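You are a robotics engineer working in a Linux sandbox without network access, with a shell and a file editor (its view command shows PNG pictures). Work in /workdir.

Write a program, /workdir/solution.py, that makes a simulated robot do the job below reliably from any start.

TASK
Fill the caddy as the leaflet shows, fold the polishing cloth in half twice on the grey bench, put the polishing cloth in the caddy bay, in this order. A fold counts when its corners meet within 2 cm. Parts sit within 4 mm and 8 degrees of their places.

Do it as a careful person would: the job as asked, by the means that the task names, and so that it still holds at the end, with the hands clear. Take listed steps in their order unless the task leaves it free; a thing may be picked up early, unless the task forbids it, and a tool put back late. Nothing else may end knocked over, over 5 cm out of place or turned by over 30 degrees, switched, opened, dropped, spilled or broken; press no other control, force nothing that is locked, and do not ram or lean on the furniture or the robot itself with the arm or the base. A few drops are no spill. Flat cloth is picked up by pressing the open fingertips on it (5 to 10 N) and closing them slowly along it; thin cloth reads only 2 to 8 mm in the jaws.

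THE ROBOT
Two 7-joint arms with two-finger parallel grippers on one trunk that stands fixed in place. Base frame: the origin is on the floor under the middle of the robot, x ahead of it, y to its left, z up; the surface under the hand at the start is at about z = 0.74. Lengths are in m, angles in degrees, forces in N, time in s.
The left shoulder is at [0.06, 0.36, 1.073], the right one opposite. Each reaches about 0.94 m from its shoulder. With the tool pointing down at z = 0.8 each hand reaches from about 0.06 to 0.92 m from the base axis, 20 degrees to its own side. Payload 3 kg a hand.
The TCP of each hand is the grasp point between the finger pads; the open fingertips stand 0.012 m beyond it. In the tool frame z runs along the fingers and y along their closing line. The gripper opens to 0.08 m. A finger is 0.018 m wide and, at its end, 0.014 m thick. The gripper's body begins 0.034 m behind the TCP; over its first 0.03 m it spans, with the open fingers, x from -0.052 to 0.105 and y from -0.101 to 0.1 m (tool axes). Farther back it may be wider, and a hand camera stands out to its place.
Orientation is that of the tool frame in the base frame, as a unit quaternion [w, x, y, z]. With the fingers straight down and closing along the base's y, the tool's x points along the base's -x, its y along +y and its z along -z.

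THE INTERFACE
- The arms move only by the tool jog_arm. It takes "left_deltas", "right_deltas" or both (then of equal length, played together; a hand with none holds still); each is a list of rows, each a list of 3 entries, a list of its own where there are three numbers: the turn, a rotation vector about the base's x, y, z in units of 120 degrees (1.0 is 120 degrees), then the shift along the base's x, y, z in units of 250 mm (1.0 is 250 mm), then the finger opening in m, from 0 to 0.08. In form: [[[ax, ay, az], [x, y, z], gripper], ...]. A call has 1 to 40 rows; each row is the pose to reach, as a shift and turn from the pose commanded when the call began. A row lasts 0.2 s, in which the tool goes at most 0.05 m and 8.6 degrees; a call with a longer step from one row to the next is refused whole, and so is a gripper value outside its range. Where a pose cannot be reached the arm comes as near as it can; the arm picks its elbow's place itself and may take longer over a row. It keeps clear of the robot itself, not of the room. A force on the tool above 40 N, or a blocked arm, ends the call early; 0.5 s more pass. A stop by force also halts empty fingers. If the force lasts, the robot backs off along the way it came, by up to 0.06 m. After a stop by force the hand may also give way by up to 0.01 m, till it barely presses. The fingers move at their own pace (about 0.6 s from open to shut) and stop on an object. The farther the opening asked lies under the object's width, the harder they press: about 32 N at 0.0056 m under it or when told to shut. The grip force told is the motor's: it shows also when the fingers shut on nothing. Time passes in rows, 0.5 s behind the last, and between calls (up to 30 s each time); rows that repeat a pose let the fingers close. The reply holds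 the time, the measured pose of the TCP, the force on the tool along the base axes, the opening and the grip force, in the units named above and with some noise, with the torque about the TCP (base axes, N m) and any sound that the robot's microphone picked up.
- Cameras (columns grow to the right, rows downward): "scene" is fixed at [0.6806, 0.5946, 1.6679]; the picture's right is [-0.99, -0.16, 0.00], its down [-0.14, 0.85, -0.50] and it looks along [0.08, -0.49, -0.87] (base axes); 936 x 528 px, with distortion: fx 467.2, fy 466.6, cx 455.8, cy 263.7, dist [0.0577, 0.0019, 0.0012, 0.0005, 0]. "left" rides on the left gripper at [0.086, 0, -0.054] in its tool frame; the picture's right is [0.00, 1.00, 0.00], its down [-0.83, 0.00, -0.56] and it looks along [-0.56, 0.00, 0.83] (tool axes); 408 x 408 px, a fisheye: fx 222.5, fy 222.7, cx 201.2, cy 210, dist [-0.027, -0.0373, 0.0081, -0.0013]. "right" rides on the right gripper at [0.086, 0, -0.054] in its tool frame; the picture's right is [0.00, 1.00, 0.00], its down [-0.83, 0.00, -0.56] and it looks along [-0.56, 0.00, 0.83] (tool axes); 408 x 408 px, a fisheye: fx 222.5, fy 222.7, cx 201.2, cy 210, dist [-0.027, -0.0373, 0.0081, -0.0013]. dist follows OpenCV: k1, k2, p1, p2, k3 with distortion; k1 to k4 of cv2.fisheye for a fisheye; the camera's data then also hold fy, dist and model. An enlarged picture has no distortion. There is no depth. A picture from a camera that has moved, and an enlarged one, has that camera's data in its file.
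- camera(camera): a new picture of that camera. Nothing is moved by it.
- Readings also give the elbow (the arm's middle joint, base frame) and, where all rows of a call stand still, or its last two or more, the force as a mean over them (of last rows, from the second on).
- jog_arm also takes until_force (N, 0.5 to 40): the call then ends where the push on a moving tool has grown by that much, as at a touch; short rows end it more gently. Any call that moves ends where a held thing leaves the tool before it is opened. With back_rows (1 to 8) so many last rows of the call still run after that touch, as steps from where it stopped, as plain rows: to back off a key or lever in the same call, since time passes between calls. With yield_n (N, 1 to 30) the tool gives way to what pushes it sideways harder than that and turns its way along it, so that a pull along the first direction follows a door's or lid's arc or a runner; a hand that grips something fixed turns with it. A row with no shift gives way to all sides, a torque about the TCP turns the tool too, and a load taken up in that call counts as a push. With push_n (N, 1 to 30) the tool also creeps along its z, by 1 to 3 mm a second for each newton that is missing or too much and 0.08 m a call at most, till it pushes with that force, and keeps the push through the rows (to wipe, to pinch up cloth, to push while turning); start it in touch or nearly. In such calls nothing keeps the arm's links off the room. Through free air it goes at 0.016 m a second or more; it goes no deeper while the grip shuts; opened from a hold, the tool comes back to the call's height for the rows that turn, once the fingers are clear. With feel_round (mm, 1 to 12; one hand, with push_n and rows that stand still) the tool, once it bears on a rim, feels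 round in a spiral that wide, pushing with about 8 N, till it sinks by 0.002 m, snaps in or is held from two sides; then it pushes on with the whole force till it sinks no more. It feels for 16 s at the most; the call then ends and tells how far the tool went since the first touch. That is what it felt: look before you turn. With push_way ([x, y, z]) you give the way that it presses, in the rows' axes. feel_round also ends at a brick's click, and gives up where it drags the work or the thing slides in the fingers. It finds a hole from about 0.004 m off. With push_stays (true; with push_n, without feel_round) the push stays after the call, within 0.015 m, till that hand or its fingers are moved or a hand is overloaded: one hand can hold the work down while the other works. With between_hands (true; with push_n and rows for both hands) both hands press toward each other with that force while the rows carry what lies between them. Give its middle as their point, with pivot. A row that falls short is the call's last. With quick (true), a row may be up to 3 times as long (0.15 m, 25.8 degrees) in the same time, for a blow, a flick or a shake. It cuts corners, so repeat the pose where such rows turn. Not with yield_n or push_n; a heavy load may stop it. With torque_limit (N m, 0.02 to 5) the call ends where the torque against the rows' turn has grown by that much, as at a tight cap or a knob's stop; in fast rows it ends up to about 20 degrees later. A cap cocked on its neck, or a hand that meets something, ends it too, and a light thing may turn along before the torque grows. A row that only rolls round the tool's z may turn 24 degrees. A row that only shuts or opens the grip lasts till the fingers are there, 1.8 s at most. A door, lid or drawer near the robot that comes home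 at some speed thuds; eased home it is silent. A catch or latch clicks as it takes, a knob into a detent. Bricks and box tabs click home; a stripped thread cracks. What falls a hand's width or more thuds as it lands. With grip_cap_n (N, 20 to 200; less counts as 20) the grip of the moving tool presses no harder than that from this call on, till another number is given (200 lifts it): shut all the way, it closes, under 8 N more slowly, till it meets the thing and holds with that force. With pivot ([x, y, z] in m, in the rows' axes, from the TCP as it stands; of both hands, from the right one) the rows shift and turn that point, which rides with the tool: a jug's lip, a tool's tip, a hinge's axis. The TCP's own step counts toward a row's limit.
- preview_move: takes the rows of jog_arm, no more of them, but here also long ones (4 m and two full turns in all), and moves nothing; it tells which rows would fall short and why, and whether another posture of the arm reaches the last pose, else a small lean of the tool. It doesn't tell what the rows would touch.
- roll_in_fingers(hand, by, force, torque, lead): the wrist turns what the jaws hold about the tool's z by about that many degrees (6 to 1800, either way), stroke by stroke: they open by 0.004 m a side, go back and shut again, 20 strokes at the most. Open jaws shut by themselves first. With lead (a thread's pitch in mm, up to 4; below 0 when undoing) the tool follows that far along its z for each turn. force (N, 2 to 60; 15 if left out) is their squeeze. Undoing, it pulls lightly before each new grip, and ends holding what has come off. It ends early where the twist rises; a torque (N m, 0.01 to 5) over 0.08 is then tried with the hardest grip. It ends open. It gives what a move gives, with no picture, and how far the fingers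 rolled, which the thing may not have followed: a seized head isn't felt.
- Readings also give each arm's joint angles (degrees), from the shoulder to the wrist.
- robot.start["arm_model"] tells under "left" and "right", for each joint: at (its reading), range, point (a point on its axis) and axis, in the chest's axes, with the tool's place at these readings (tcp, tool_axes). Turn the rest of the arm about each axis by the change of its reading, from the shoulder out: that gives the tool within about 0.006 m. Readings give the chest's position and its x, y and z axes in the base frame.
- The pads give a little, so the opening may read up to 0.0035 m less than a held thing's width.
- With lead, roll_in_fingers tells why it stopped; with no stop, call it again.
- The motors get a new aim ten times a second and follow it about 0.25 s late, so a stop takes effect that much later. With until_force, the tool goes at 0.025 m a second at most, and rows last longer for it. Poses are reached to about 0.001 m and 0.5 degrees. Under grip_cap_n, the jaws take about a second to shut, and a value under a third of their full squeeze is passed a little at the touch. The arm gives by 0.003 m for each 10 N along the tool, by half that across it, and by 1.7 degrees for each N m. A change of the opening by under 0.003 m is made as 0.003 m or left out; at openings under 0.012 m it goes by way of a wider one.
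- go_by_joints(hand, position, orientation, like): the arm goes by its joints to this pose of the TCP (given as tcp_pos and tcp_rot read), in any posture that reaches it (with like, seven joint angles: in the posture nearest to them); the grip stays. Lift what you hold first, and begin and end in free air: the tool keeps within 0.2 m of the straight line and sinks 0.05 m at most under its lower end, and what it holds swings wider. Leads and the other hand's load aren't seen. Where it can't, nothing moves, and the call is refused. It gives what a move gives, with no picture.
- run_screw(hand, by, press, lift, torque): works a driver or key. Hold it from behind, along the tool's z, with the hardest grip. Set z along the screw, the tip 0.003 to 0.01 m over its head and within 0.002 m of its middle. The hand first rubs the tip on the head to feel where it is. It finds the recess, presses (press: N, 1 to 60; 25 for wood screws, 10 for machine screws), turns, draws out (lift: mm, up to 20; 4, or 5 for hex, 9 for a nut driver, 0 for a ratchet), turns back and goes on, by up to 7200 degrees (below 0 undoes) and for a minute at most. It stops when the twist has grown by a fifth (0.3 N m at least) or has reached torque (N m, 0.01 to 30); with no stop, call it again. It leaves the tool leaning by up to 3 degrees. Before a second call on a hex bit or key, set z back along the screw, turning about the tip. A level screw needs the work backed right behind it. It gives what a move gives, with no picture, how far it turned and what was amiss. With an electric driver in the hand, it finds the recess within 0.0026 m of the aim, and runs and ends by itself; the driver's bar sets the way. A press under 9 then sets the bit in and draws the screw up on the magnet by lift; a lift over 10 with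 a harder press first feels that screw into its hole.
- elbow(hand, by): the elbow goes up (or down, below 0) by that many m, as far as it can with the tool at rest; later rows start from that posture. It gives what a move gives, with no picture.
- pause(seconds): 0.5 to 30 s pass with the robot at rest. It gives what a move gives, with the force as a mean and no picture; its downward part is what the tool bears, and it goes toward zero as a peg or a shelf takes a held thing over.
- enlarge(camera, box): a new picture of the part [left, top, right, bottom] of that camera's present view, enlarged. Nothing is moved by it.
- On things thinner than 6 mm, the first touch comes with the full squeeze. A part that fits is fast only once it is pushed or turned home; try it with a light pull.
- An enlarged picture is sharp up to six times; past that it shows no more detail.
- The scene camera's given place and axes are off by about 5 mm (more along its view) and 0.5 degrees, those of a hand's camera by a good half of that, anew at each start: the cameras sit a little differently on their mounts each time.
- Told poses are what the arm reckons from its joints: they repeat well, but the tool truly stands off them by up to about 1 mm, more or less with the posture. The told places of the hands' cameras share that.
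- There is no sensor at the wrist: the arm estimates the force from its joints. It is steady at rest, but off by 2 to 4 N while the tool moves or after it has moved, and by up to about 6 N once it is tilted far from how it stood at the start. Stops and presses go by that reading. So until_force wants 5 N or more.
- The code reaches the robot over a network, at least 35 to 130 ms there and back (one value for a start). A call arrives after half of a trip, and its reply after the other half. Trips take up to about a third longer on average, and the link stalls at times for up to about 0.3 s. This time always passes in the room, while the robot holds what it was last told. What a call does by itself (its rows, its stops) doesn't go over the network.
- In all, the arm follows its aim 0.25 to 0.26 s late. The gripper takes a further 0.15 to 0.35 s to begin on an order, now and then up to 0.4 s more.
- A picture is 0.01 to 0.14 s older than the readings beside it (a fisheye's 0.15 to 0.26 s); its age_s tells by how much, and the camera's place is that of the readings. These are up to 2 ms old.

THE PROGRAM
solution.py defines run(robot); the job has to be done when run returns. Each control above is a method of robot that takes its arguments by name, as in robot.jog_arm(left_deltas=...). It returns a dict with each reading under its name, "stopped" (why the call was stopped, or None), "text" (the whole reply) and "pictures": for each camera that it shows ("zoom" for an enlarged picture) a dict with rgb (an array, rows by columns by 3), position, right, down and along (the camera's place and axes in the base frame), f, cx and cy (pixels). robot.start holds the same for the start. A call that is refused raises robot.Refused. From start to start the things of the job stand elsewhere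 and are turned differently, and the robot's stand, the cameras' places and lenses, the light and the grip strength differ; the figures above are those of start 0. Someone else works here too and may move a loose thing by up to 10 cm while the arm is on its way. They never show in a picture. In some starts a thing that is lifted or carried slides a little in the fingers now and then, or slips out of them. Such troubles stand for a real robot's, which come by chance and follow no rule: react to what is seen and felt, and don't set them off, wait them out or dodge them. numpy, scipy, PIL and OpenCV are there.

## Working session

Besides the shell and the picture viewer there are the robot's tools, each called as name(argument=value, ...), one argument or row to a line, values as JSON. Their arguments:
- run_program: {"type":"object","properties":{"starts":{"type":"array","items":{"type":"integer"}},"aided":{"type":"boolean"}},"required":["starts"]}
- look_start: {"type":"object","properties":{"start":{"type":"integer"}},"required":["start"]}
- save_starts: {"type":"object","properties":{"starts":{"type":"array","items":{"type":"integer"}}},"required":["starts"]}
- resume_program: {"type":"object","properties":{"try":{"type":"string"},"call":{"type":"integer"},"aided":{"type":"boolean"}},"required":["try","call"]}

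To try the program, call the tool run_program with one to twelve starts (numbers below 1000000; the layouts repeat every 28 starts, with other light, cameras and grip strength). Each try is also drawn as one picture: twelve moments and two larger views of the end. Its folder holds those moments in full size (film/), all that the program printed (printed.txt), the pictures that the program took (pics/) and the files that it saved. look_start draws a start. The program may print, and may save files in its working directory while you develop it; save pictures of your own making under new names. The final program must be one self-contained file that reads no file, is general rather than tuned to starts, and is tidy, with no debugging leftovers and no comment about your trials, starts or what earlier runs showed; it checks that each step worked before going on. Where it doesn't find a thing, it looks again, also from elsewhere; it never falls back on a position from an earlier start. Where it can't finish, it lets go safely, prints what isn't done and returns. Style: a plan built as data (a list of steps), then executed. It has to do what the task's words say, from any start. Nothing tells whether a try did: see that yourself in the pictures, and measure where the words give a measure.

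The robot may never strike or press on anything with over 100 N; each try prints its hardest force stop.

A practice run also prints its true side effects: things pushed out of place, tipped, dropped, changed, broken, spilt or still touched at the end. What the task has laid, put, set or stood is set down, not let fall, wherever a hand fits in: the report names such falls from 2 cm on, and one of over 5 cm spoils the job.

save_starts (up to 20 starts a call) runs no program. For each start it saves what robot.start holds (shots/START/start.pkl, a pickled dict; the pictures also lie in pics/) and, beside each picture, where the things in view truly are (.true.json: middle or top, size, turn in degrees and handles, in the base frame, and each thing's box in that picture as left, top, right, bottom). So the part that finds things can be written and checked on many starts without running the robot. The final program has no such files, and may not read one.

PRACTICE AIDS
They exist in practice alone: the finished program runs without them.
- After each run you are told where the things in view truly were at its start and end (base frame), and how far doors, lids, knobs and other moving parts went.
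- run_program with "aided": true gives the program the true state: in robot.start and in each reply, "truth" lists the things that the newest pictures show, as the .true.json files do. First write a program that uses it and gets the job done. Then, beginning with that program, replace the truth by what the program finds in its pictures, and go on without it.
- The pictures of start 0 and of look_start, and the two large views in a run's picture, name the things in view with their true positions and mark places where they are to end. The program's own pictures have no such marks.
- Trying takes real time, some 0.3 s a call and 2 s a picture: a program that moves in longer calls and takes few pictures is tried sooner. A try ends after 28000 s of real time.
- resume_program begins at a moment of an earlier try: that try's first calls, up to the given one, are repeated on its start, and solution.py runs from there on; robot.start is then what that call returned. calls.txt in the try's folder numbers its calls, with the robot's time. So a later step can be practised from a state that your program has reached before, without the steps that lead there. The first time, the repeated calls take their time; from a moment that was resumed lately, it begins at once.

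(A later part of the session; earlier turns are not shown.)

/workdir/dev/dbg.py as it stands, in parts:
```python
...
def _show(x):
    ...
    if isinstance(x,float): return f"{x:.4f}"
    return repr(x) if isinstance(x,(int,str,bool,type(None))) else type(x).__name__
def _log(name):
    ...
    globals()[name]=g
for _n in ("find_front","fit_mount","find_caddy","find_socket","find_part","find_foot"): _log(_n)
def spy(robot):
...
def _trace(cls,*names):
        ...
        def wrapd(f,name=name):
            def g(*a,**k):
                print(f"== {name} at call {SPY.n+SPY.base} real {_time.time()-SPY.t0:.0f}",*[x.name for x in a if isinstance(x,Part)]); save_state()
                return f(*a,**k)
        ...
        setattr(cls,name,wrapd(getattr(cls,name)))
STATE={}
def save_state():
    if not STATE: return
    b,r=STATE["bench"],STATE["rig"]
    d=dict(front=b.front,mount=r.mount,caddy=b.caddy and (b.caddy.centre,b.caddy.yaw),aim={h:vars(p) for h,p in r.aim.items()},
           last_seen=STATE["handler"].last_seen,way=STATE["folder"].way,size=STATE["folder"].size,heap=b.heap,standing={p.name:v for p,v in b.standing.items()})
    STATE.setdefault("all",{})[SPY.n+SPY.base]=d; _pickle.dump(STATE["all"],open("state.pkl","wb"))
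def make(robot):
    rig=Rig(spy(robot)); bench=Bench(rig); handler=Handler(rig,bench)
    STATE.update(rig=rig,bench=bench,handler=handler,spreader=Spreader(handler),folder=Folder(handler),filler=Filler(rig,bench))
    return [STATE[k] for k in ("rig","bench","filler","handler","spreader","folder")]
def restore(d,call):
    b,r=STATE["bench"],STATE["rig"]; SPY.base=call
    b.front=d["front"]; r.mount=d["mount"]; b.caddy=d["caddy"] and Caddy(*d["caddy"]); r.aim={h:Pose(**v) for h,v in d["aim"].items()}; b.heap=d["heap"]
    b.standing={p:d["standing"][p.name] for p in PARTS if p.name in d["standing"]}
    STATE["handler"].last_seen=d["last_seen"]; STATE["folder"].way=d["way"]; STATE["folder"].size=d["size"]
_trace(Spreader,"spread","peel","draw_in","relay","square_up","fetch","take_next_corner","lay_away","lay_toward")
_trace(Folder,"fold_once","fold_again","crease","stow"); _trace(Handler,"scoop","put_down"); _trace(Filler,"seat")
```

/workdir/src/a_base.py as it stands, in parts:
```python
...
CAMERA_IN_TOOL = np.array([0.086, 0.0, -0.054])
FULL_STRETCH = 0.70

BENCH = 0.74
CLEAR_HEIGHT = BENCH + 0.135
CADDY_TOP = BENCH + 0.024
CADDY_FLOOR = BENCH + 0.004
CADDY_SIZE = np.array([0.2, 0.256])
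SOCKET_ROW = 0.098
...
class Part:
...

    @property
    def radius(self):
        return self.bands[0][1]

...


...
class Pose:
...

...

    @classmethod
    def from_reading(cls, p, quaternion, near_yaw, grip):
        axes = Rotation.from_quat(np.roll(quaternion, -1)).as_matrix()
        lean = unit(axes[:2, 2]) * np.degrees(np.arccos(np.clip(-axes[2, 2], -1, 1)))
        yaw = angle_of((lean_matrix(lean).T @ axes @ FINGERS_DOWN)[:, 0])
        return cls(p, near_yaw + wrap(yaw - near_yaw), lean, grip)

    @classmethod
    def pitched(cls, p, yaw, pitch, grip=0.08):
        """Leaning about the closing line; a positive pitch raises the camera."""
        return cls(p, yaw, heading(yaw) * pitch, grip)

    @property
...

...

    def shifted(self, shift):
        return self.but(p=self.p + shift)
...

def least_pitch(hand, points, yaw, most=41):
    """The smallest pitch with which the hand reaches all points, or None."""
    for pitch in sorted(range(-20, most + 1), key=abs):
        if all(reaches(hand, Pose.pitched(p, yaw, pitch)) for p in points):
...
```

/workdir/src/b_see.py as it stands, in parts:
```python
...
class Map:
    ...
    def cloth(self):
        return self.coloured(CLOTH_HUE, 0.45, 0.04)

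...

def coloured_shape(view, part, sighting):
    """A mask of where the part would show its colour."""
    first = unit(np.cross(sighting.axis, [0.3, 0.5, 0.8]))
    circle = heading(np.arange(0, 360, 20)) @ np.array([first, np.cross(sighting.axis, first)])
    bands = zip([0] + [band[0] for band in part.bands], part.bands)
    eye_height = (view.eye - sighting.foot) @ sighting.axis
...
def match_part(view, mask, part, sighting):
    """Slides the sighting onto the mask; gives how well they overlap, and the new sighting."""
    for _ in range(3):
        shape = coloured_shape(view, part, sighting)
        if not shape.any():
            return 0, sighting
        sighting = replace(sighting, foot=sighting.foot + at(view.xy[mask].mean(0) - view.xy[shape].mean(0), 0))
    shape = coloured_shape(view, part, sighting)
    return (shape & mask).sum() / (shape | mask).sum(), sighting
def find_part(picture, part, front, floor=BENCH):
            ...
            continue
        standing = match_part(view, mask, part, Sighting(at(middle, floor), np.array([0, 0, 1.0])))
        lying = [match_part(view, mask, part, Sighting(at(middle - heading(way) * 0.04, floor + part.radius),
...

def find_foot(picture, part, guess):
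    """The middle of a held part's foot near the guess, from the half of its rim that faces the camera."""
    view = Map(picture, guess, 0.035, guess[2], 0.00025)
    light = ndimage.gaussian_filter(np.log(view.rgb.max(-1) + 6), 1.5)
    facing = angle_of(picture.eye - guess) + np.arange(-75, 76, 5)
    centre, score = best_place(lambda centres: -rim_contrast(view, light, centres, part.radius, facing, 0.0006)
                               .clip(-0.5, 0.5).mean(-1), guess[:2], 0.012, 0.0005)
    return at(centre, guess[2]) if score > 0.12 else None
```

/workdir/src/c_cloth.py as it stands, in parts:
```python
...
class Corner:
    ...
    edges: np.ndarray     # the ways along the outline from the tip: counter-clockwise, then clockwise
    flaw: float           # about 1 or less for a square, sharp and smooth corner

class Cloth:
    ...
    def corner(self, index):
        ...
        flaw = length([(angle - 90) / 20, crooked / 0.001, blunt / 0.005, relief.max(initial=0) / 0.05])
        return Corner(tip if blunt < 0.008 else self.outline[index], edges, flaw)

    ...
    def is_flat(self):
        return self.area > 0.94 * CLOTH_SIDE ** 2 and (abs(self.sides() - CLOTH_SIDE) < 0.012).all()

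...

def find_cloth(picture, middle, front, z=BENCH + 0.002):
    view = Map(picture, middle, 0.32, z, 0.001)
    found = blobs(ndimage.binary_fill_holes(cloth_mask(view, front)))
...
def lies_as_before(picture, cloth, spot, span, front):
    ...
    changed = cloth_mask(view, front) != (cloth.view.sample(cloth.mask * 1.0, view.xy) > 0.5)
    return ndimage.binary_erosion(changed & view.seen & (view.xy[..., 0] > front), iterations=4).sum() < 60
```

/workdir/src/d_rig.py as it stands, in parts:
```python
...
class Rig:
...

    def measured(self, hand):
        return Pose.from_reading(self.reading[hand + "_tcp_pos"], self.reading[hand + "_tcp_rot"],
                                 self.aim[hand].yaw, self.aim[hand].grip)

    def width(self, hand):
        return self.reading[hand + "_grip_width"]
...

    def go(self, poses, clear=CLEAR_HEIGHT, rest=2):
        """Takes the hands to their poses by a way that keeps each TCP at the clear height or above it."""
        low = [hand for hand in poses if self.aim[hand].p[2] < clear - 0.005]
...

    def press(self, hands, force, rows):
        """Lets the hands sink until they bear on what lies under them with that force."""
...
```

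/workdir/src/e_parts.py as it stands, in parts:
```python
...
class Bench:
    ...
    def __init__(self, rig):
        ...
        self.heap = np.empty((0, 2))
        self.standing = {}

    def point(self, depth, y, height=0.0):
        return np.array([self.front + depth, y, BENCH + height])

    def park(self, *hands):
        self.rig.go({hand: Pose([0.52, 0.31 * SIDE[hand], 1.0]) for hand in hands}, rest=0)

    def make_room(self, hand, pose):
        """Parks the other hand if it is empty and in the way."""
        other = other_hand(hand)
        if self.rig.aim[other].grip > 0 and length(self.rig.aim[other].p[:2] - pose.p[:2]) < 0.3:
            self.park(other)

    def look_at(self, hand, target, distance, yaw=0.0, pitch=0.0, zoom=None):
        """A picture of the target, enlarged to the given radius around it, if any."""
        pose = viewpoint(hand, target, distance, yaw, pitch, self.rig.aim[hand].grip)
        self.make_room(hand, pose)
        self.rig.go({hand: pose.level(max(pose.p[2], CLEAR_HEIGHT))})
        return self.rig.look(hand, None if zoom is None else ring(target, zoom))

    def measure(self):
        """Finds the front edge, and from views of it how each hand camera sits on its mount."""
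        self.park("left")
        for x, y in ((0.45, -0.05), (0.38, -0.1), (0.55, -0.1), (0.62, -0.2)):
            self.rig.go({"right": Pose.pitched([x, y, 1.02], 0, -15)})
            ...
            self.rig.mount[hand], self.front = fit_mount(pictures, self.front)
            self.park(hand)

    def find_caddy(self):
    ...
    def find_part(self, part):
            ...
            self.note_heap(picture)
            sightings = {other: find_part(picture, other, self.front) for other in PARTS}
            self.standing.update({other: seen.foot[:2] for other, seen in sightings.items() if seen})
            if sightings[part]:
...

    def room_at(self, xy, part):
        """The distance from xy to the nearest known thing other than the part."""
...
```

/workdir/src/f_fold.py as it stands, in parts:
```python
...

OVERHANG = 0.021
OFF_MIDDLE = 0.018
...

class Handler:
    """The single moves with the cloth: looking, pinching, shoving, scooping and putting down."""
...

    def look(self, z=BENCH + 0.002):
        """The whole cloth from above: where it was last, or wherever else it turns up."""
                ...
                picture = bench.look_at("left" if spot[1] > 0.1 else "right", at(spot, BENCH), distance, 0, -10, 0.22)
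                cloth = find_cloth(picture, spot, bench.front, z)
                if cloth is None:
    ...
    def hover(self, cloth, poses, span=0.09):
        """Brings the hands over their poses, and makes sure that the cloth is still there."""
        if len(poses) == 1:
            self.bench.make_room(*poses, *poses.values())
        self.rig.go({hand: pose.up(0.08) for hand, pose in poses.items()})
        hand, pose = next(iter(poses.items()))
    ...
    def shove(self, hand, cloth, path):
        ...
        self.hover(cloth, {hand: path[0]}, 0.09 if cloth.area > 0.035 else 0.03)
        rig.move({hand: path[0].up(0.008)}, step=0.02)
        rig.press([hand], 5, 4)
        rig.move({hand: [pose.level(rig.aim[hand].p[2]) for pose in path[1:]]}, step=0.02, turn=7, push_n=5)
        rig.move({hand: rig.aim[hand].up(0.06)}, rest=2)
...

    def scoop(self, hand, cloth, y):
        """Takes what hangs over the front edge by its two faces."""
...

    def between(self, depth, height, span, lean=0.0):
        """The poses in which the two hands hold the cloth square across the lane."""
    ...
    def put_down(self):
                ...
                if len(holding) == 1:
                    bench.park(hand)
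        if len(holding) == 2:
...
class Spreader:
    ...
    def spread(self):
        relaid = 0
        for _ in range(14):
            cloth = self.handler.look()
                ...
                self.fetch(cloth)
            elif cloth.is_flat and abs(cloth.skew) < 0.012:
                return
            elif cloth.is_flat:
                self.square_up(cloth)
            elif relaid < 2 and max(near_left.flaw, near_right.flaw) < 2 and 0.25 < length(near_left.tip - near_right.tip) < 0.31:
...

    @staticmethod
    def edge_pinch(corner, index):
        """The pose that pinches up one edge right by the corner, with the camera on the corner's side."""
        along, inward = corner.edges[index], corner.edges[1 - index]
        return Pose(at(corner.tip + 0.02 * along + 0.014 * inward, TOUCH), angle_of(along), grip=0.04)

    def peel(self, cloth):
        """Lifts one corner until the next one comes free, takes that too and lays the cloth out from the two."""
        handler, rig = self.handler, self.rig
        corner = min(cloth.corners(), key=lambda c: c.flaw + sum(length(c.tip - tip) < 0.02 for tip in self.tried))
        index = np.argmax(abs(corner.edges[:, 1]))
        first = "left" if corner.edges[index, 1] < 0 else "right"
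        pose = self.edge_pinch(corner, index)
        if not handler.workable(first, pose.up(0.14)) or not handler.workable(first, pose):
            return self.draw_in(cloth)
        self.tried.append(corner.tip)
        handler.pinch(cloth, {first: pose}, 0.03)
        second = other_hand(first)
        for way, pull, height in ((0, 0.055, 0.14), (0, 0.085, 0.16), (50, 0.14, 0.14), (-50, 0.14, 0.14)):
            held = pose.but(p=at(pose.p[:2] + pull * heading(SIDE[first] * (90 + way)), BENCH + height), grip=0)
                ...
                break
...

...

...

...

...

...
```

View /workdir/out/a.png

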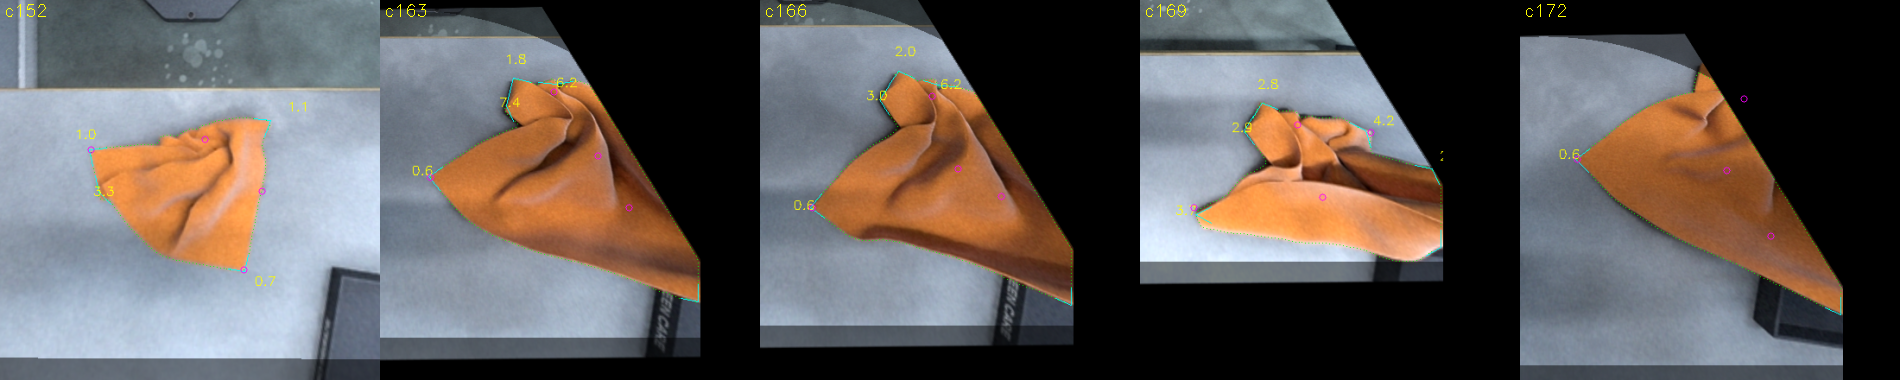

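```bash
cd /workdir; cp -r src src_046; python3 - <<'E'
import re
def sub(f,a,b,n=1):
    s=open('src/'+f).read(); assert s.count(a)>=1,(f,a); open('src/'+f,'w').write(s.replace(a,b) if n==0 else s.replace(a,b,n))
def between(f,a,b,new):
    s=open('src/'+f).read(); i=s.index(a); j=s.index(b,i) if b else len(s); open('src/'+f,'w').write(s[:i]+new+s[j:])
# ---- base
sub('a_base.py','''FULL_STRETCH = 0.70
''','''FULL_STRETCH = 0.70
UP = np.array([0.0, 0.0, 1.0])
# Points on the underside of the hand's body, its camera and its open fingers, in the tool frame.
HAND_SHAPE = np.array([[x, y, -0.034] for x in (-0.03, 0, 0.03) for y in np.linspace(-0.1, 0.1, 11)]
                      + [[x, y, -0.034] for x in (-0.052, 0.065, 0.085, 0.105) for y in (-0.022, 0, 0.022)]
                      + [[0, y, 0.012] for y in (-0.045, 0.045)])
''')
between('a_base.py','    @classmethod\n    def from_reading','    @property\n    def axes','''    @classmethod
    def from_axes(cls, p, axes, near_yaw, grip):
        lean = unit(axes[:2, 2]) * np.degrees(np.arccos(np.clip(-axes[2, 2], -1, 1)))
        yaw = angle_of((lean_matrix(lean).T @ axes @ FINGERS_DOWN)[:, 0])
        return cls(p, near_yaw + wrap(yaw - near_yaw), lean, grip)

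    @classmethod
    def pitched(cls, p, yaw, pitch, grip=0.08):
        """Leaning about the closing line; a positive pitch points the fingers away from the camera's side."""
        return cls(p, yaw, heading(yaw) * pitch, grip)

''')
sub('a_base.py','''    def shifted(self, shift):''','''    def tipped(self, lean):
        return Pose.from_axes(self.p, lean_matrix(lean) @ self.axes, self.yaw, self.grip)

    def shifted(self, shift):''')
sub('a_base.py','''def least_pitch(hand, points, yaw, most=41):
    """The smallest pitch with which the hand reaches all points, or None."""
    for pitch in sorted(range(-20, most + 1), key=abs):''','''def wrist_yaw(hand, xy, yaw):
    """The same yaw, give or take full turns, as near to the middle of the wrist's range as it can be."""
    middle = azimuth(hand, xy) - 45 * SIDE[hand]
    return middle + wrap(yaw - middle)


def least_pitch(hand, points, yaw):
    """The smallest pitch with which the hand reaches all points, or None."""
    for pitch in sorted(range(-20, 36), key=abs):''')
# ---- seeing
sub('b_see.py','''        return self.coloured(CLOTH_HUE, 0.45, 0.04)''','''        """A mask of the cloth's orange, which turns yellow where the picture is too bright."""
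        return self.coloured(CLOTH_HUE, 0.45, 0.04) | self.coloured((35, 20), 0.3) & (self.rgb[..., 0] > 240)''')
sub('b_see.py','''def coloured_shape(view, part, sighting):
    """A mask of where the part would show its colour."""''','''def coloured_shape(view, part, sighting, hidden=0.0):
    """A mask of where the part would show its colour, above the height to which it is hidden."""''')
sub('b_see.py','bands = zip([0] + [band','bands = zip([hidden] + [band')
sub('b_see.py','Sighting(at(middle, floor), np.array([0, 0, 1.0]))','Sighting(at(middle, floor), UP)')
between('b_see.py','def find_foot',None,'''def find_foot(picture, part, guess):
    """The middle of a held part's foot near the guess, from the half of its rim that faces the camera."""
    view = Map(picture, guess, 0.04, guess[2], 0.00025)
    light = ndimage.gaussian_filter(np.log(view.rgb.max(-1) + 6), 1.5)
    facing = angle_of(picture.eye - guess) + np.arange(-75, 76, 5)
    centre, score = best_place(lambda centres: -rim_contrast(view, light, centres, part.radius, facing, 0.0006)
                               .clip(-0.5, 0.5).mean(-1), guess[:2], 0.014, 0.0005)
    return at(centre, guess[2]) if score > 0.2 else None


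def stands_in(picture, part, socket):
    """Whether the part shows its colour where it would if it stood in the socket."""
    view = Map(picture, socket, 0.1, CADDY_TOP, 0.001)
    shape = coloured_shape(view, part, Sighting(at(socket, CADDY_FLOOR), UP), CADDY_TOP - CADDY_FLOOR)
    return view.coloured(part.hue)[shape].mean() > 0.55
''')
# ---- cloth
sub('c_cloth.py','''    flaw: float  ''','''    chords: np.ndarray    # how far the outline gets in these ways within 0.13 m, as a share of that
    flaw: float  ''')
sub('c_cloth.py','''        return Corner(tip if blunt < 0.008 else self.outline[index], edges, flaw)''','''        chords = (self.outline.take([index + 130, index - 130], 0, mode="wrap") - self.outline[index]) / 0.13
        return Corner(tip if blunt < 0.008 else self.outline[index], edges, chords, flaw)''')
sub('c_cloth.py','''        return self.area > 0.94 * CLOTH_SIDE ** 2 and (abs(self.sides() - CLOTH_SIDE) < 0.012).all()''','''        excess = self.sides() - CLOTH_SIDE
        return (self.area > 0.95 * CLOTH_SIDE ** 2 and -0.014 < excess.min() and excess.max() < 0.022
                and max(corner.flaw for corner in self.quad()) < 2.5)''')
sub('c_cloth.py','iterations=4).sum() < 60','iterations=6).sum() < 60')
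# ---- rig
between('d_rig.py','    def measured','    def width','''    def measured(self, hand):
        axes = Rotation.from_quat(np.roll(self.reading[hand + "_tcp_rot"], -1)).as_matrix()
        return Pose.from_axes(self.reading[hand + "_tcp_pos"], axes, self.aim[hand].yaw, self.aim[hand].grip)

''')
sub('d_rig.py','''    def go(self, poses, clear=CLEAR_HEIGHT, rest=2):
''','''    def glide(self, poses, clear, rest):
''')
sub('d_rig.py','''    def press(self''','''    def park(self, *hands):
        poses = {hand: Pose([0.52, 0.33 * SIDE[hand], 1.0]) for hand in hands}
        away = {hand: pose for hand, pose in poses.items() if length(self.aim[hand].p - pose.p) > 0.01}
        if away:
            self.glide(away, CLEAR_HEIGHT, 0)

    def go(self, poses, clear=CLEAR_HEIGHT):
        """Like glide, once an empty hand that would be in the way is parked."""
        for idle in set(HANDS) - set(poses):
            way = np.linspace(self.aim[other_hand(idle)].p, poses[other_hand(idle)].p, 6)[1:]
            if self.aim[idle].grip > 0 and (SIDE[idle] * (self.aim[idle].p - way))[:, 1].min() < 0.3:
                self.park(idle)
        self.glide(poses, clear, 2)

    def press(self''')
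# ---- bench and parts
between('e_parts.py','    def park(self','    def look_at','')
sub('e_parts.py','        self.make_room(hand, pose)\n','')
sub('e_parts.py','        self.park("left")\n','        self.rig.park("left")\n')
sub('e_parts.py','            self.park(hand)\n','            self.rig.park(hand)\n')
sub('e_parts.py','''        self.standing = {}
''','''        self.standing = {}
        self.seated = set()
''')
between('e_parts.py','    def room_at',None,'''    def others(self, part):
        """Where the other parts stand, as far as that is known."""
        places = {**self.standing, **{seated: self.caddy.socket(seated) for seated in self.seated}}
        return {other: xy for other, xy in places.items() if other != part}

    def room_at(self, xy, part):
        """The distance from xy to the nearest known thing other than the part."""
        return length(np.vstack([self.heap, self.caddy.border(), *self.others(part).values()]) - xy).min()

    def clearance(self, pose, part):
        """The gap between the hand and the nearest of the other parts, up to 0.012 m."""
        points = pose.p + HAND_SHAPE @ pose.axes.T
        return min([0.012] + [np.maximum(length(points[:, :2] - xy) - other.radius,
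                                         points[:, 2] - CADDY_FLOOR - other.height).min()
                              for other, xy in self.others(part).items()])


# ---------------------------------------------------------------- filling the caddy

class Filler:
    """Brings the parts to their sockets; the right hand passes on what the left one cannot reach."""

    def __init__(self, rig, bench):
        self.rig, self.bench = rig, bench
        self.foot = np.zeros(3)    # of the held part, in the tool frame
        self.pitch = 0             # with which the hand holds that part upright
        self.caddy_drawn = False

    def seat(self, part):
        bench = self.bench
        if part in bench.seated and self.is_seated(part):
            return
        for _ in range(6):
            sighting = bench.find_part(part)
            xy = sighting.foot[:2]
            if not sighting.upright:
                raise Unfinished(f"the {part.name} lies on its side")
            elif xy[1] < -0.12 or least_pitch("left", [at(xy, BENCH + 0.06)], azimuth("left", xy)) not in range(8):
                self.pick("right", part, xy)
                self.stand_on_bench("right", part)
            else:
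                self.insert(part, xy)
                if self.is_seated(part):
                    return
        raise Setback(f"the {part.name} does not come to stand in its socket")

    def is_seated(self, part):
        socket = self.bench.find_caddy().socket(part)
        picture = self.bench.look_at("left", at(socket, CADDY_TOP + 0.02), 0.22, azimuth("left", socket), 12)
        if not stands_in(picture, part, socket):
            self.bench.seated.discard(part)
        return part in self.bench.seated

    def grasp(self, hand, part, foot, pitch=None):
        """The yaw and pitch that hold the part upright on that spot, with the hand clear of the other parts."""
        points, options = [foot + UP * (part.grip_height + rise) for rise in (0, 0.11)], []
        for turn in range(-60, 61, 10):
            yaw = azimuth(hand, foot) + turn
            lean = least_pitch(hand, points, yaw) if pitch is None else pitch
            if lean is not None and all(reaches(hand, Pose.pitched(p, yaw, lean)) for p in points):
                gap = self.bench.clearance(Pose.pitched(points[0], yaw, lean), part)
                options.append((abs(lean) + abs(turn) / 5 - 1500 * gap, yaw, lean))
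        if not options:
            raise Setback(f"the {hand} hand cannot hold the {part.name} there")
        return min(options)[1:]

    def pick(self, hand, part, xy, pitch=None):
        """Takes the standing part from above, looking again on the way; notes where its foot is in the tool."""
        bench, rig = self.bench, self.rig
        yaw, self.pitch = self.grasp(hand, part, at(xy, BENCH), pitch)
        pose = Pose.pitched(at(xy, BENCH + part.grip_height), yaw, self.pitch, 2 * part.radius + 0.036)
        rig.go({hand: pose.up(0.075)})
        sighting = find_part(rig.look(hand), part, bench.front)
        if not sighting or not sighting.upright or length(sighting.foot[:2] - xy) > 0.02:
            raise Setback(f"the {part.name} is no longer where it was")
        pose = pose.but(p=at(sighting.foot, pose.p[2]))
        rig.move({hand: pose.up(part.height - part.grip_height + 0.02)})
        self.take(hand, part, pose, sighting.foot)

    def take(self, hand, part, pose, foot):
        rig = self.rig
        if rig.feel(hand, pose, 8):
            raise Setback(f"the fingers met something above the {part.name}")
        rig.grip(hand, 0, grip_cap_n=40)
        if abs(rig.width(hand) - 2 * part.radius) > 0.005:
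            rig.grip(hand, pose.grip)
            raise Setback(f"the fingers missed the {part.name}")
        held = rig.measured(hand)
        self.foot = (foot - held.p) @ held.axes * [1, 0, 1]

    def holding_at(self, hand, part, place):
        """The pose that holds the part upright with its foot at the place."""
        pose = Pose.pitched(place, *self.grasp(hand, part, place, self.pitch), 0)
        return pose.shifted(-pose.axes @ self.foot)

    def foot_now(self, hand):
        held = self.rig.measured(hand)
        return held.p + held.axes @ self.foot

    def carry(self, hand, pose):
        self.rig.go({hand: pose}, clear=BENCH + 0.115 - (pose.axes @ self.foot)[2])

    def let_go(self, hand, part):
        self.rig.grip(hand, 2 * part.radius + 0.022)
        self.rig.move({hand: self.rig.aim[hand].level(CLEAR_HEIGHT)})

    def stand_on_bench(self, hand, part):
        """Stands the held part on a free spot that both hands reach."""
        bench = self.bench
        spots = [bench.point(depth, y) for depth in np.arange(0.08, 0.2, 0.03) for y in np.arange(-0.09, 0.1, 0.03)]
        spot = max(spots, key=lambda p: min(bench.room_at(p[:2], part), 0.085) - 0.1 * length(p - bench.point(0.08, 0)))
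        pose = self.holding_at(hand, part, spot)
        self.carry(hand, pose.up(0.025))
        if not self.rig.feel(hand, pose.up(-0.015)):
            raise Setback(f"the {part.name} did not come down on the bench")
        self.let_go(hand, part)
        bench.standing[part] = spot[:2]

    def put_down(self, part):
        """Stands the part on the bench if a hand still holds it, and takes the hands away."""
        for hand in HANDS:
            if self.rig.aim[hand].grip == 0 and self.rig.width(hand) > part.radius:
                self.stand_on_bench(hand, part)
        self.rig.park(*HANDS)
        self.bench.caddy_is_stale = True

    def draw_caddy(self, socket):
        """Takes the caddy by a wall and slides it a little nearer."""
        rig, caddy = self.rig, self.bench.find_caddy()
        walls = [(caddy.point(along, across), caddy.yaw + turn + flip) for flip in (0, 180)
                 for along, across, turn in ((-0.098, -0.05, 90), (0.098, -0.05, 90), (0, -0.126, 0))]
        poses = [Pose(at(xy, CADDY_FLOOR + 0.017), wrist_yaw("left", xy, yaw), grip=0.034) for xy, yaw in walls]
        pose = min(poses, key=lambda p: length(p.p - SHOULDER["left"]) + (not reaches("left", p)))
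        rig.go({"left": within_reach("left", pose.up(0.035))})
        if rig.feel("left", within_reach("left", pose), 8):
            raise Setback("the fingers met something above the caddy's wall")
        rig.grip("left", 0, grip_cap_n=30)
        self.caddy_drawn = rig.width("left") > 0.0007
        if self.caddy_drawn:
            rig.travel({"left": rig.aim["left"].shifted(at(-0.04 * heading(azimuth("left", socket)), 0))}, step=0.008)
        rig.grip("left", 0.02)
        self.bench.find_caddy()

    def insert(self, part, xy):
        """The left hand lines the part's foot up with the socket by sight and lowers it in."""
        bench, rig = self.bench, self.rig
        socket = bench.find_caddy().socket(part)
        if not self.caddy_drawn and not reaches("left", Pose.pitched(at(socket, 0.8), azimuth("left", socket), 22)):
            self.draw_caddy(socket)
            socket = bench.caddy.socket(part)
        self.pick("left", part, xy, self.grasp("left", part, at(socket, CADDY_FLOOR))[1])
        for nudge in [np.zeros(2)] * 3 + list(0.0015 * heading(np.arange(0, 360, 60))):
            above = self.holding_at("left", part, at(socket, CADDY_FLOOR)).up(0.06)
            if length(above.p - rig.aim["left"].p) > 0.01:
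                self.carry("left", above)
            foot = self.foot_now("left")
            picture = rig.look("left", np.vstack([ring(foot, 0.035), ring(at(socket, CADDY_TOP), 0.03)]))
            seen = find_socket(picture, part, socket)
            if seen is None:
                self.carry("left", above.up(0.08))
                socket = bench.find_caddy().socket(part)
                continue
            socket, foot, held = seen, find_foot(picture, part, foot), rig.measured("left")
            if foot is not None:
                self.foot = (foot - held.p) @ held.axes
            if self.lower_into(at(socket + nudge, CADDY_TOP)):
                self.let_go("left", part)
                bench.standing.pop(part, None)
                bench.seated.add(part)
                return
        raise Setback(f"the {part.name} does not go into its socket")

    def lower_into(self, mouth):
        """Lowers the foot through the mouth; where it meets the rim instead, learns its height and lifts it again."""
        rig = self.rig
        for height in (0.02, 0.02, 0.005):
            miss = mouth + UP * height - self.foot_now("left")
            if length(miss[:2]) > 0.0003 or abs(miss[2]) > 0.002:
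                goal = rig.aim["left"].shifted(miss)
                if height > 0.01:
                    rig.move({"left": goal}, step=0.015, rest=2)
                else:
                    rig.feel("left", goal.up(-0.035))
        depth = CADDY_TOP - self.foot_now("left")[2]
        if depth > 0.012:
            return True
        if abs(depth) > 0.003:
            self.foot = self.foot + UP * depth @ rig.measured("left").axes
        rig.move({"left": rig.aim["left"].up(0.04)}, rest=2)
        return False
''')
sub('e_parts.py','        self.bench.caddy_is_stale = True\n','')
between('e_parts.py','        for height in (0.02, 0.02, 0.005):','        depth = CADDY_TOP','''        for _ in range(3):
            miss = mouth + UP * 0.018 - self.foot_now("left")
            if length(miss[:2]) > 0.0003 or abs(miss[2]) > 0.002:
                rig.move({"left": rig.aim["left"].shifted(miss)}, step=0.015, rest=2)
        rig.feel("left", rig.aim["left"].up(-0.046))
''')
sub('e_parts.py','''        if part in bench.seated and self.is_seated(part):
            return
''','''        if bench.caddy is None:
            bench.find_caddy()
        if part in bench.seated and self.is_seated(part):
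            return
''')
sub('e_parts.py','''            self.standing.update({other: seen.foot[:2] for other, seen in sightings.items() if seen})''','''            self.standing.update({other: seen.foot[:2] for other, seen in sightings.items() if seen})''')
sub('e_parts.py','for other in PARTS}\n','for other in PARTS if other not in self.seated}\n')
# ---- cloth handling
f='f_fold.py'
between(f,'OVERHANG = 0.021','class Handler','''STRIP_OVERHANG = 0.021
CORNER_OVERHANG = 0.032
SPLAY = 10
HALF_SPAN = 0.052
# The stations of a hand: place along its way, height and lean.
FOLD_ARC = ((-0.238, 0.06, 35), (-0.178, 0.115, 15), (-0.128, 0.135, -5), (-0.078, 0.11, -25), (-0.028, 0.06, -35),
            (-0.001, 0.028, -25))
BAY_ARC = ((-0.085, 0.25, 0), (-0.092, 0.205, 0), (-0.058, 0.15, 15), (0.02, 0.075, 20), (0.075, 0.03, 20))


''')
sub(f,'def look(self, z=BENCH + 0.002):','def look(self):')
sub(f,'spot, bench.front, z)','spot, bench.front)')
sub('c_cloth.py','''def find_cloth(picture, middle, front, z=BENCH + 0.002):
    view = Map(picture, middle, 0.32, z, 0.001)''','''def find_cloth(picture, middle, front):
    view = Map(picture, middle, 0.32, BENCH + 0.002, 0.001)''')
sub(f,'''        if len(poses) == 1:
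            self.bench.make_room(*poses, *poses.values())
''','')
sub(f,'bench.park(hand)','rig.park(hand)')
sub(f,'''        rig.move({hand: path[0].up(0.008)}, step=0.02)
        rig.press([hand], 5, 4)
        rig.move({hand: [pose.level(rig.aim[hand].p[2]) for pose in path[1:]]}, step=0.02, turn=7, push_n=5)''','''        rig.move({hand: path[0].up(0.006)}, step=0.02)
        rig.press([hand], 7, 7)
        rig.move({hand: [pose.level(rig.aim[hand].p[2]) for pose in path[1:]]}, step=0.02, turn=7, push_n=7)''')
between(f,'    def scoop(self','    def between','''    @staticmethod
    def facing_away(hand, p, lean, splay=0):
        """The shut hand with its camera on the outer side, leaning along x and splayed from the other hand."""
        return Pose.pitched(p, -90 * SIDE[hand], splay, 0).tipped((lean, 0))

    def scoop(self, cloth, places, splay=0):
        """Takes what hangs over the front edge by its two faces; places gives each hand's y."""
        rig, front = self.rig, self.bench.front
        poses = {hand: self.facing_away(hand, self.bench.point(-0.001, y, 0.007), np.interp(front, [0.28, 0.33], [29, 35]),
                                        splay) for hand, y in places.items()}

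        def stage(behind, opening, back=0.0):
            return {hand: pose.shifted(-behind * pose.axes[:, 2] - [back, 0, 0]).but(grip=opening)
                    for hand, pose in poses.items()}

        self.hover(cloth, stage(0.004, 0.056, 0.012))
        rig.move(stage(0.004, 0.056, 0.012), step=0.03)
        for behind, opening in ((0.004, 0.056), (0.004, 0.03), (0.012, 0.024)):
            rig.move(stage(behind, opening))
        rig.move(stage(0.012, 0), grip_cap_n=40)
        self.check_hold(*places)

''')
sub(f,'''            held = pose.but(p=at(pose.p[:2] + pull * heading(SIDE[first] * (90 + way)), BENCH + height), grip=0)
''','''            held = pose.but(p=at(pose.p[:2] + pull * heading(SIDE[first] * (90 + way)), BENCH + height), grip=0)
            held.p[0] = np.clip(held.p[0], self.bench.front + 0.08, self.bench.front + 0.33)
''')
sub(f,'((0, 0.055, 0.14), (0, 0.085, 0.16), (50, 0.14, 0.14), (-50, 0.14, 0.14))','((0, 0.055, 0.14), (0, 0.085, 0.16), (-50, 0.14, 0.14), (50, 0.14, 0.14))')
sub(f,'''            index = np.argmax(corner.edges @ (held[:2] - corner.tip))
''','''            leads = corner.chords @ unit(held[:2] - corner.tip)
            index = np.argmax(leads)
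''')
sub(f,'''                    and corner.edges[index] @ unit(held[:2] - corner.tip) > 0.75
                    and SIDE''','''                    and leads[index] > 0.78 and SIDE''')
sub(f,'stroke = np.clip(0.008 + 0.6 * abs(cloth.skew), 0.015, 0.04)','stroke = 0.002 + 0.38 * abs(cloth.skew)')
sub(f,'''        relaid = 0
        for _ in range(14):''','''        relaid = squared = 0
        for _ in range(12):''')
sub(f,'''            elif cloth.is_flat and abs(cloth.skew) < 0.012:
                return
            elif cloth.is_flat:
''','''            elif cloth.is_flat and abs(cloth.skew) < 0.01 + 0.004 * squared:
                return
            elif cloth.is_flat:
                squared += 1
''')
between(f,'class Folder',None,'''class Folder:
    """Folds the flat cloth in half twice and lays it in the bay."""

    def __init__(self, handler):
        self.handler, self.rig, self.bench = handler, handler.rig, handler.bench
        self.way = 0.0                        # the heading of the side that is to be taken next
        self.size = np.full(2, CLOTH_SIDE)    # along that heading and across it

    def look_at_fold(self):
        """The folded cloth, which must still have its size."""
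        cloth = self.handler.look()
        self.way = cloth.facing(self.way)
        hangs = cloth.outline[:, 0].min() < self.bench.front
        if abs(cloth.sides(self.way) - self.size[[1, 0, 1, 0]]).max() > (0.03 if hangs else 0.016):
            raise Undone("the folded cloth's corners do not meet")
        return cloth

    def note_fold(self, way, size):
        self.way, self.size = way, np.array(size) + 0.005
        self.size = self.look_at_fold().sides(self.way).reshape(2, 2).mean(0)[::-1]

    def fold_once(self):
        """Lifts the cloth by its middle line and draws it back on to the bench over the front edge."""
        handler = self.handler
        cloth = handler.look()
        if not cloth.is_flat:
            raise Undone("the cloth does not lie flat")
        tips = cloth.tips()
        left, right = tips[[0, 3]].mean(0), tips[[1, 2]].mean(0)
        across = unit(left - right)
        poses = {hand: Pose(at(end - SIDE[hand] * 0.02 * across, TOUCH), angle_of(-SIDE[hand] * across), grip=0.044)
                 for hand, end in zip(HANDS, (left, right))}
        if not all(handler.workable(hand, pose) for hand, pose in poses.items()):
            raise Undone("the cloth lies out of reach")
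        handler.pinch(cloth, poses)
        span = length(left - right) - 0.04
        end = next((depth for depth in np.arange(0.197, 0.155, -0.01)
                    if all(pose.lean[0] < -20 for pose in handler.between(depth, 0.032, span, -25).values())), 0.157)
        handler.carry(span, [(cloth.centre[0] - self.bench.front, 0.16), (-0.023, 0.16), (-0.023, 0.045)], 0.03)
        handler.carry(span, [(0.007, 0.03), (0.077, 0.025), (end - 0.03, 0.025), (end, 0.032, -25)], 0.02)
        handler.release(HANDS, 0.012, (0.025, 0, 0.008))
        handler.last_seen = self.bench.point(end - 0.065, handler.lane)[:2]
        self.note_fold(270, (CLOTH_SIDE, CLOTH_SIDE / 2))

    def hang_over(self, by_corner, y):
        """Turns and slides the cloth till the side to be taken, or its left corner, hangs over the front edge."""
        slant, overhang, yaw = (45, CORNER_OVERHANG, 180) if by_corner else (0, STRIP_OVERHANG, 90)
        extent = length(self.size) if by_corner else self.size[0]
        for _ in range(5):
            cloth = self.look_at_fold()
            back = cloth.tips(self.way)[by_corner:2].mean(0)
            turn = 180 - slant - self.way
            if abs(turn) < 3 and abs(back[0] - extent + overhang - self.bench.front) < 0.005 and abs(back[1] - y) < 0.03:
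                return cloth, back
            end = Pose(at(self.bench.point(extent / 2 - overhang, y), TOUCH), yaw)
            start = Pose(at(back + heading(self.way + slant) * extent / 2, TOUCH), yaw - turn)
            turned = [end.shifted([0.05, 0, 0])] if abs(turn) > 20 else []
            self.handler.shove("right", cloth, [start, *turned, end])
            self.way = 180.0 - slant
        raise Setback("the cloth does not come to hang over the edge")

    def fold_again(self):
        """Takes one end of the strip in both hands and lays it on the other."""
        handler, rig, bench = self.handler, self.rig, self.bench
        cloth, far = self.hang_over(False, min(-0.02, handler.lane + 0.05))
        margin = self.size[0] - (far[0] - bench.front)
        y = far[1] + np.tan(np.radians(self.way)) * (bench.front - far[0])
        handler.scoop(cloth, {hand: y + SIDE[hand] * HALF_SPAN for hand in HANDS}, SPLAY)

        def arc(hand, end):
            return [handler.facing_away(hand, at(end + [x, SIDE[hand] * (HALF_SPAN + 0.002)], BENCH + height), lean, SPLAY)
                    for x, height, lean in FOLD_ARC]

        drag = next((shift for shift in np.arange(0, 0.1, 0.01)
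                     if all(reaches(hand, pose) for hand in HANDS for pose in arc(hand, far - [shift + 0.015, 0]))), 0.1)
        far = far - [drag, 0]
        rig.move({hand: [rig.aim[hand].shifted([-drag, 0, 0.005]), *arc(hand, far - [margin, 0])[:3]] for hand in HANDS},
                 step=0.02, rest=2)
        handler.check_hold(*HANDS)
        corners = {hand: self.far_corner(hand, far + [0, SIDE[hand] * self.size[1] / 2]) for hand in HANDS}
        far = np.mean(list(corners.values()), 0)
        rig.move({hand: [within_reach(hand, pose) for pose in arc(hand, [0.7 * x + 0.3 * far[0] - margin, 0] + far * [0, 1])[3:]]
                  for hand, (x, _) in corners.items()}, step=0.018)
        handler.check_hold(*HANDS)
        handler.release(HANDS, 0.016, (0.015, 0, 0.02))
        handler.last_seen = far - [0.07, 0]
        self.note_fold(0, (CLOTH_SIDE / 2, CLOTH_SIDE / 2))

    def far_corner(self, hand, guess):
        """The corner of the strip's far end on this hand's side, seen while the hands hold up the other end."""
        strip = find_cloth(self.rig.look(hand, ring(at(guess, BENCH), 0.07)), guess, self.bench.front)
        tips = [corner.tip for corner in strip.corners() if length(corner.tip - guess) < 0.035] if strip else []
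        if not tips:
            raise Undone("the strip's far end is not where it should be")
        return tips[0]

    def crease(self):
        """Presses the second fold flat, so that it does not spring open."""
        cloth = self.look_at_fold()
        spine = cloth.tips(self.way)[:2].mean(0) + 0.012 * heading(self.way)
        pose = Pose(at(spine, TOUCH + 0.006), self.way)
        self.handler.hover(cloth, {"right": pose})
        self.rig.move({"right": pose}, step=0.02)
        self.rig.press(["right"], 10, 6)
        self.rig.move({"right": self.rig.aim["right"].up(0.06)}, rest=2)

    @staticmethod
    def way_into(caddy):
        """The poses that trail the hanging packet along a diagonal of the bay, away from the sockets."""
        options = []
        for way in caddy.yaw - np.array([45, 135]):
            trail, yaw = heading(way), wrist_yaw("left", caddy.bay, way + 90)
            path = [Pose(at(caddy.bay + trail * along, BENCH + height), yaw, -trail * lean, 0)
                    for along, height, lean in BAY_ARC]
            leaning = [within_reach("left", pose) for pose in path]
            if all(reaches("left", pose) for pose in leaning):
                options.append((leaning[-1].turn_to(path[-1]) + abs(yaw + 60) / 100, leaning))
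        if not options:
            raise Unfinished("the bay is out of reach")
        return min(options, key=lambda option: option[0])[1]

    def stow(self):
        """Takes the packet by the corner in which all the cloth's corners lie, and lays it in the bay."""
        handler, rig, bench = self.handler, self.rig, self.bench
        cloth, back = self.hang_over(True, min(-0.02, handler.lane + 0.05))
        y = back[1] + np.tan(np.radians(self.way) + np.arctan2(*self.size[::-1])) * (bench.front - back[0])
        bench.find_caddy()
        handler.scoop(cloth, {"left": y})
        rig.move({"left": [handler.facing_away("left", bench.point(depth, y, height), lean)
                           for depth, height, lean in ((0.02, 0.1, 25), (0.09, 0.21, 0), (0.09, 0.33, 0))]}, step=0.025)
        path = self.way_into(bench.caddy)
        rig.move({"left": within_reach("left", path[0].level(BENCH + 0.33))}, step=0.025, turn=6, rest=4)
        rig.move({"left": path}, step=0.018)
        handler.check_hold("left")
        handler.release(["left"], 0.02, at(0.01 * heading(path[-1].yaw - 90), 0.025))
        handler.last_seen = bench.caddy.bay

    def settle(self):
        """Makes sure that the packet lies within the bay's walls, and slides it there if it does not."""
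        for _ in range(3):
            caddy = self.bench.find_caddy()
            cloth = self.look_at_fold()
            if not caddy.covers(cloth.centre, 0):
                raise Undone("the cloth is not in the caddy")
            if abs((cloth.outline - caddy.bay) @ heading([caddy.yaw, caddy.yaw + 90]).T).max() < BAY_SIDE / 2:
                return
            yaw = wrist_yaw("left", caddy.bay, caddy.yaw + 90)
            path = [Pose(at(xy, TOUCH + 0.006), turn, grip=0.06)
                    for xy, turn in ((cloth.centre, cloth.facing(yaw)), (caddy.bay, yaw))]
            self.handler.shove("left", cloth, [within_reach("left", pose) for pose in path])
        raise Setback("the cloth does not come to lie within the bay")
''')
open('src/g_plan.py','w').write('''# ---------------------------------------------------------------- the plan

ATTEMPTS = 4
FRESH_STARTS = 3


@dataclass(frozen=True)
class Step:
    task: str
    act: Callable         # does the step, and checks that it worked
    let_go: Callable      # frees the hands safely after a setback
    restart: bool = False  # whether the work goes on from here when a later step finds the cloth undone


def make_plan(rig):
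    bench = Bench(rig)
    filler, handler = Filler(rig, bench), Handler(rig, bench)
    spreader, folder = Spreader(handler), Folder(handler)
    return [
        Step("measure the bench's edge and the hand cameras", bench.measure, partial(rig.park, *HANDS)),
        *(Step(f"stand the {part.name} in its socket", partial(filler.seat, part), partial(filler.put_down, part))
          for part in PARTS),
        Step("spread the cloth out", spreader.spread, handler.put_down, restart=True),
        Step("fold the cloth in half", folder.fold_once, handler.put_down),
        Step("fold the cloth in half again", folder.fold_again, handler.put_down),
        Step("press the fold flat", folder.crease, handler.put_down),
        Step("lay the cloth in the bay", folder.stow, handler.put_down),
        Step("see that the cloth lies within the bay", folder.settle, handler.put_down),
    ]


def execute(plan, refused):
    """Works through the plan; gives the steps that are not done."""
    index, setbacks, fresh_starts = 0, Counter(), 0
    while index < len(plan):
        step = plan[index]
        try:
            step.act()
            print("Done:", step.task)
            index += 1
        except (Setback, Unfinished, refused) as trouble:
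            print(f"Trouble ({step.task}): {trouble}")
            for _ in range(ATTEMPTS):
                with suppress(Setback, refused):
                    step.let_go()
                    break
            setbacks[index] += 1
            if isinstance(trouble, Undone) and not step.restart:
                index = next(i for i, earlier in enumerate(plan) if earlier.restart)
                setbacks, fresh_starts = Counter(), fresh_starts + 1
            if isinstance(trouble, Unfinished) or setbacks[index] >= ATTEMPTS or fresh_starts > FRESH_STARTS:
                break
    return plan[index:]


def run(robot):
    rig = Rig(robot)
    left_over = execute(make_plan(rig), robot.Refused)
    with suppress(Setback, robot.Refused):
        rig.park(*(hand for hand in HANDS if rig.aim[hand].grip > 0))
    for step in left_over:
        print("Not done:", step.task)
    if not left_over:
        print("The job is done.")
''')
# ---- debugging overlay
s=open('dev/dbg.py').read()
s=s[:s.index('STATE={}')].replace('print(f"== {name}','print(f" == {name}').replace('"find_foot"): _log','"find_foot","stands_in"): _log').replace("bool,type(None)","bool,np.bool_,type(None)")
s+='''STATE={}
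def _keep(cls):
    init=cls.__init__
    def g(self,*a): init(self,*a); STATE[cls.__name__]=self
    cls.__init__=g
for _c in (Rig,Bench,Filler,Handler,Spreader,Folder): _keep(_c)
def save_state():
    b,r,f=STATE["Bench"],STATE["Rig"],STATE["Folder"]
    d=dict(front=b.front,mount=dict(r.mount),caddy=b.caddy and (b.caddy.centre,b.caddy.yaw),aim={h:vars(p) for h,p in r.aim.items()},t=r.reading["t"],
           last_seen=STATE["Handler"].last_seen,way=f.way,size=f.size,heap=b.heap,standing={p.name:v for p,v in b.standing.items()},seated=[p.name for p in b.seated])
    STATE.setdefault("all",{})[SPY.n+SPY.base]=d; _pickle.dump(STATE["all"],open("state.pkl","wb"))
def restore(d,call):
    b,r=STATE["Bench"],STATE["Rig"]; SPY.base=call
    b.front=d["front"]; r.mount=d["mount"]; b.caddy=d["caddy"] and Caddy(*d["caddy"]); r.aim={h:Pose(**v) for h,v in d["aim"].items()}; b.heap=d["heap"]
    b.standing={p:d["standing"][p.name] for p in PARTS if p.name in d["standing"]}; b.seated={p for p in PARTS if p.name in d.get("seated",[q.name for q in PARTS])}
    STATE["Handler"].last_seen=d["last_seen"]; STATE["Folder"].way=d["way"]; STATE["Folder"].size=d["size"]
def resume(robot,*points):
    """points: (run, call, first step); the one whose pose fits is taken"""
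    rig=Rig(spy(robot)); plan=make_plan(rig); opts=[]
    for name,call,step in points:
        S=_pickle.load(open(f"/workdir/runs/{name}/state.pkl","rb")); d=S[min(S,key=lambda c:abs(c-call))]
        opts.append((sum(length(d["aim"][h]["p"]-rig.aim[h].p) for h in HANDS),call,step,d))
    miss,call,step,d=min(opts,key=lambda o:o[0]); here=rig.aim; restore(d,call)
    if miss>0.005: print("POSE DIFFERS",miss); rig.aim={h:p.but(grip=max(0.002,rig.width(h))) for h,p in here.items()}
    return rig,plan,step
_trace(Spreader,"spread","peel","draw_in","relay","square_up","fetch","take_next_corner","lay_away","lay_toward")
_trace(Folder,"fold_once","fold_again","crease","stow","settle"); _trace(Handler,"scoop","put_down"); _trace(Filler,"seat","draw_caddy","insert")
_p2=print
def print(*a,**k): _p2(*([" "+a[0],*a[1:]] if a and str(a[0]).startswith("Done:") else a))
'''
open('dev/dbg.py','w').write(s)
open('dev/t5.py','w').write('''_run=run
def run(robot):
    _run(spy(robot)); robot.camera(camera="scene"); print(_truth()[1][-40:],"calls",SPY.n)
''')
E
cat >> dev/t5.py <<'E'
E
dev/mk.sh dev/dbg.py dev/t5.py && python3 -m pyflakes solution.py 2>/dev/null | head; cat > dev/q.py <<'E'
import sys; sys.path.insert(0,'/workdir')
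from solution import *
for F in (0.2814,0.4314,0.4814,0.5314):
    far=np.array([F+0.275,-0.02])
    def arc(hand,end): return [Handler.facing_away(hand, at(end + [x, SIDE[hand] * 0.054], BENCH + h), l, SPLAY) for x,h,l in FOLD_ARC]
    print(F,next((s for s in np.arange(0,0.2,0.01) if all(reaches(h,p) for h in HANDS for p in arc(h,far-[s+0.015,0]))),None))
print(vars(Handler.facing_away("left",[0,0,0],35,10)))
class R: pass
for psi,c in ((-9,(0.815,0.25)),(18,(0.84,0.33)),(-90,(0.74,0.37)),(89,(0.64,0.35)),(178,(0.54,0.36))):
    b=Bench(None); b.caddy=Caddy(np.array(c),psi); f=Filler(None,b); out=[]
    for p in PARTS:
        s=at(b.caddy.socket(p),CADDY_FLOOR); y,l=f.grasp("left",p,s); out.append((round(s[0],3),round(y),l,round(b.clearance(Pose.pitched(s+UP*p.grip_height,y,l),p),4))); b.seated.add(p)
    print(psi,np.array(out).tolist(),[(round(p.yaw),p.lean.round().tolist()) for p in Folder.way_into(b.caddy)[::4]])
E
cd /tmp && python3 /workdir/dev/q.py
```

```text
0.2814 0.0
0.4314 0.01
0.4814 0.06
0.5314 0.11
{'p': array([0., 0., 0.]), 'yaw': -93.16021472587943, 'lean': array([ 34.62533567, -10.64440676]), 'grip': 0.0}
-9 [[0.766, 0.0, 0.0, 0.012], [0.835, 29.0, 0.0, 0.0072], [0.898, 18.0, 19.0, 0.0069]] [(-54, [14.0, -1.0]), (-54, [16.0, 12.0])]
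18 [[0.747, 4.0, 0.0, 0.012], [0.814, -25.0, 0.0, 0.0065], [0.875, -14.0, 12.0, 0.009]] [(-27, [14.0, 0.0]), (-27, [9.0, 18.0])]
-90 [[0.838, 6.0, 0.0, 0.012], [0.838, 0.0, 0.0, 0.002], [0.838, -14.0, 0.0, 0.012]] [(-45, [0.0, 0.0]), (-45, [14.0, 14.0])]
89 [[0.541, -9.0, 0.0, 0.012], [0.542, 0.0, 0.0, 0.002], [0.543, 17.0, 0.0, 0.012]] [(44, [0.0, 0.0]), (44, [-14.0, 14.0])]
178 [[0.602, -10.0, 0.0, 0.012], [0.532, -12.0, 0.0, 0.0038], [0.468, -13.0, 0.0, 0.012]] [(-137, [0.0, -0.0]), (-137, [14.0, -15.0])]
```

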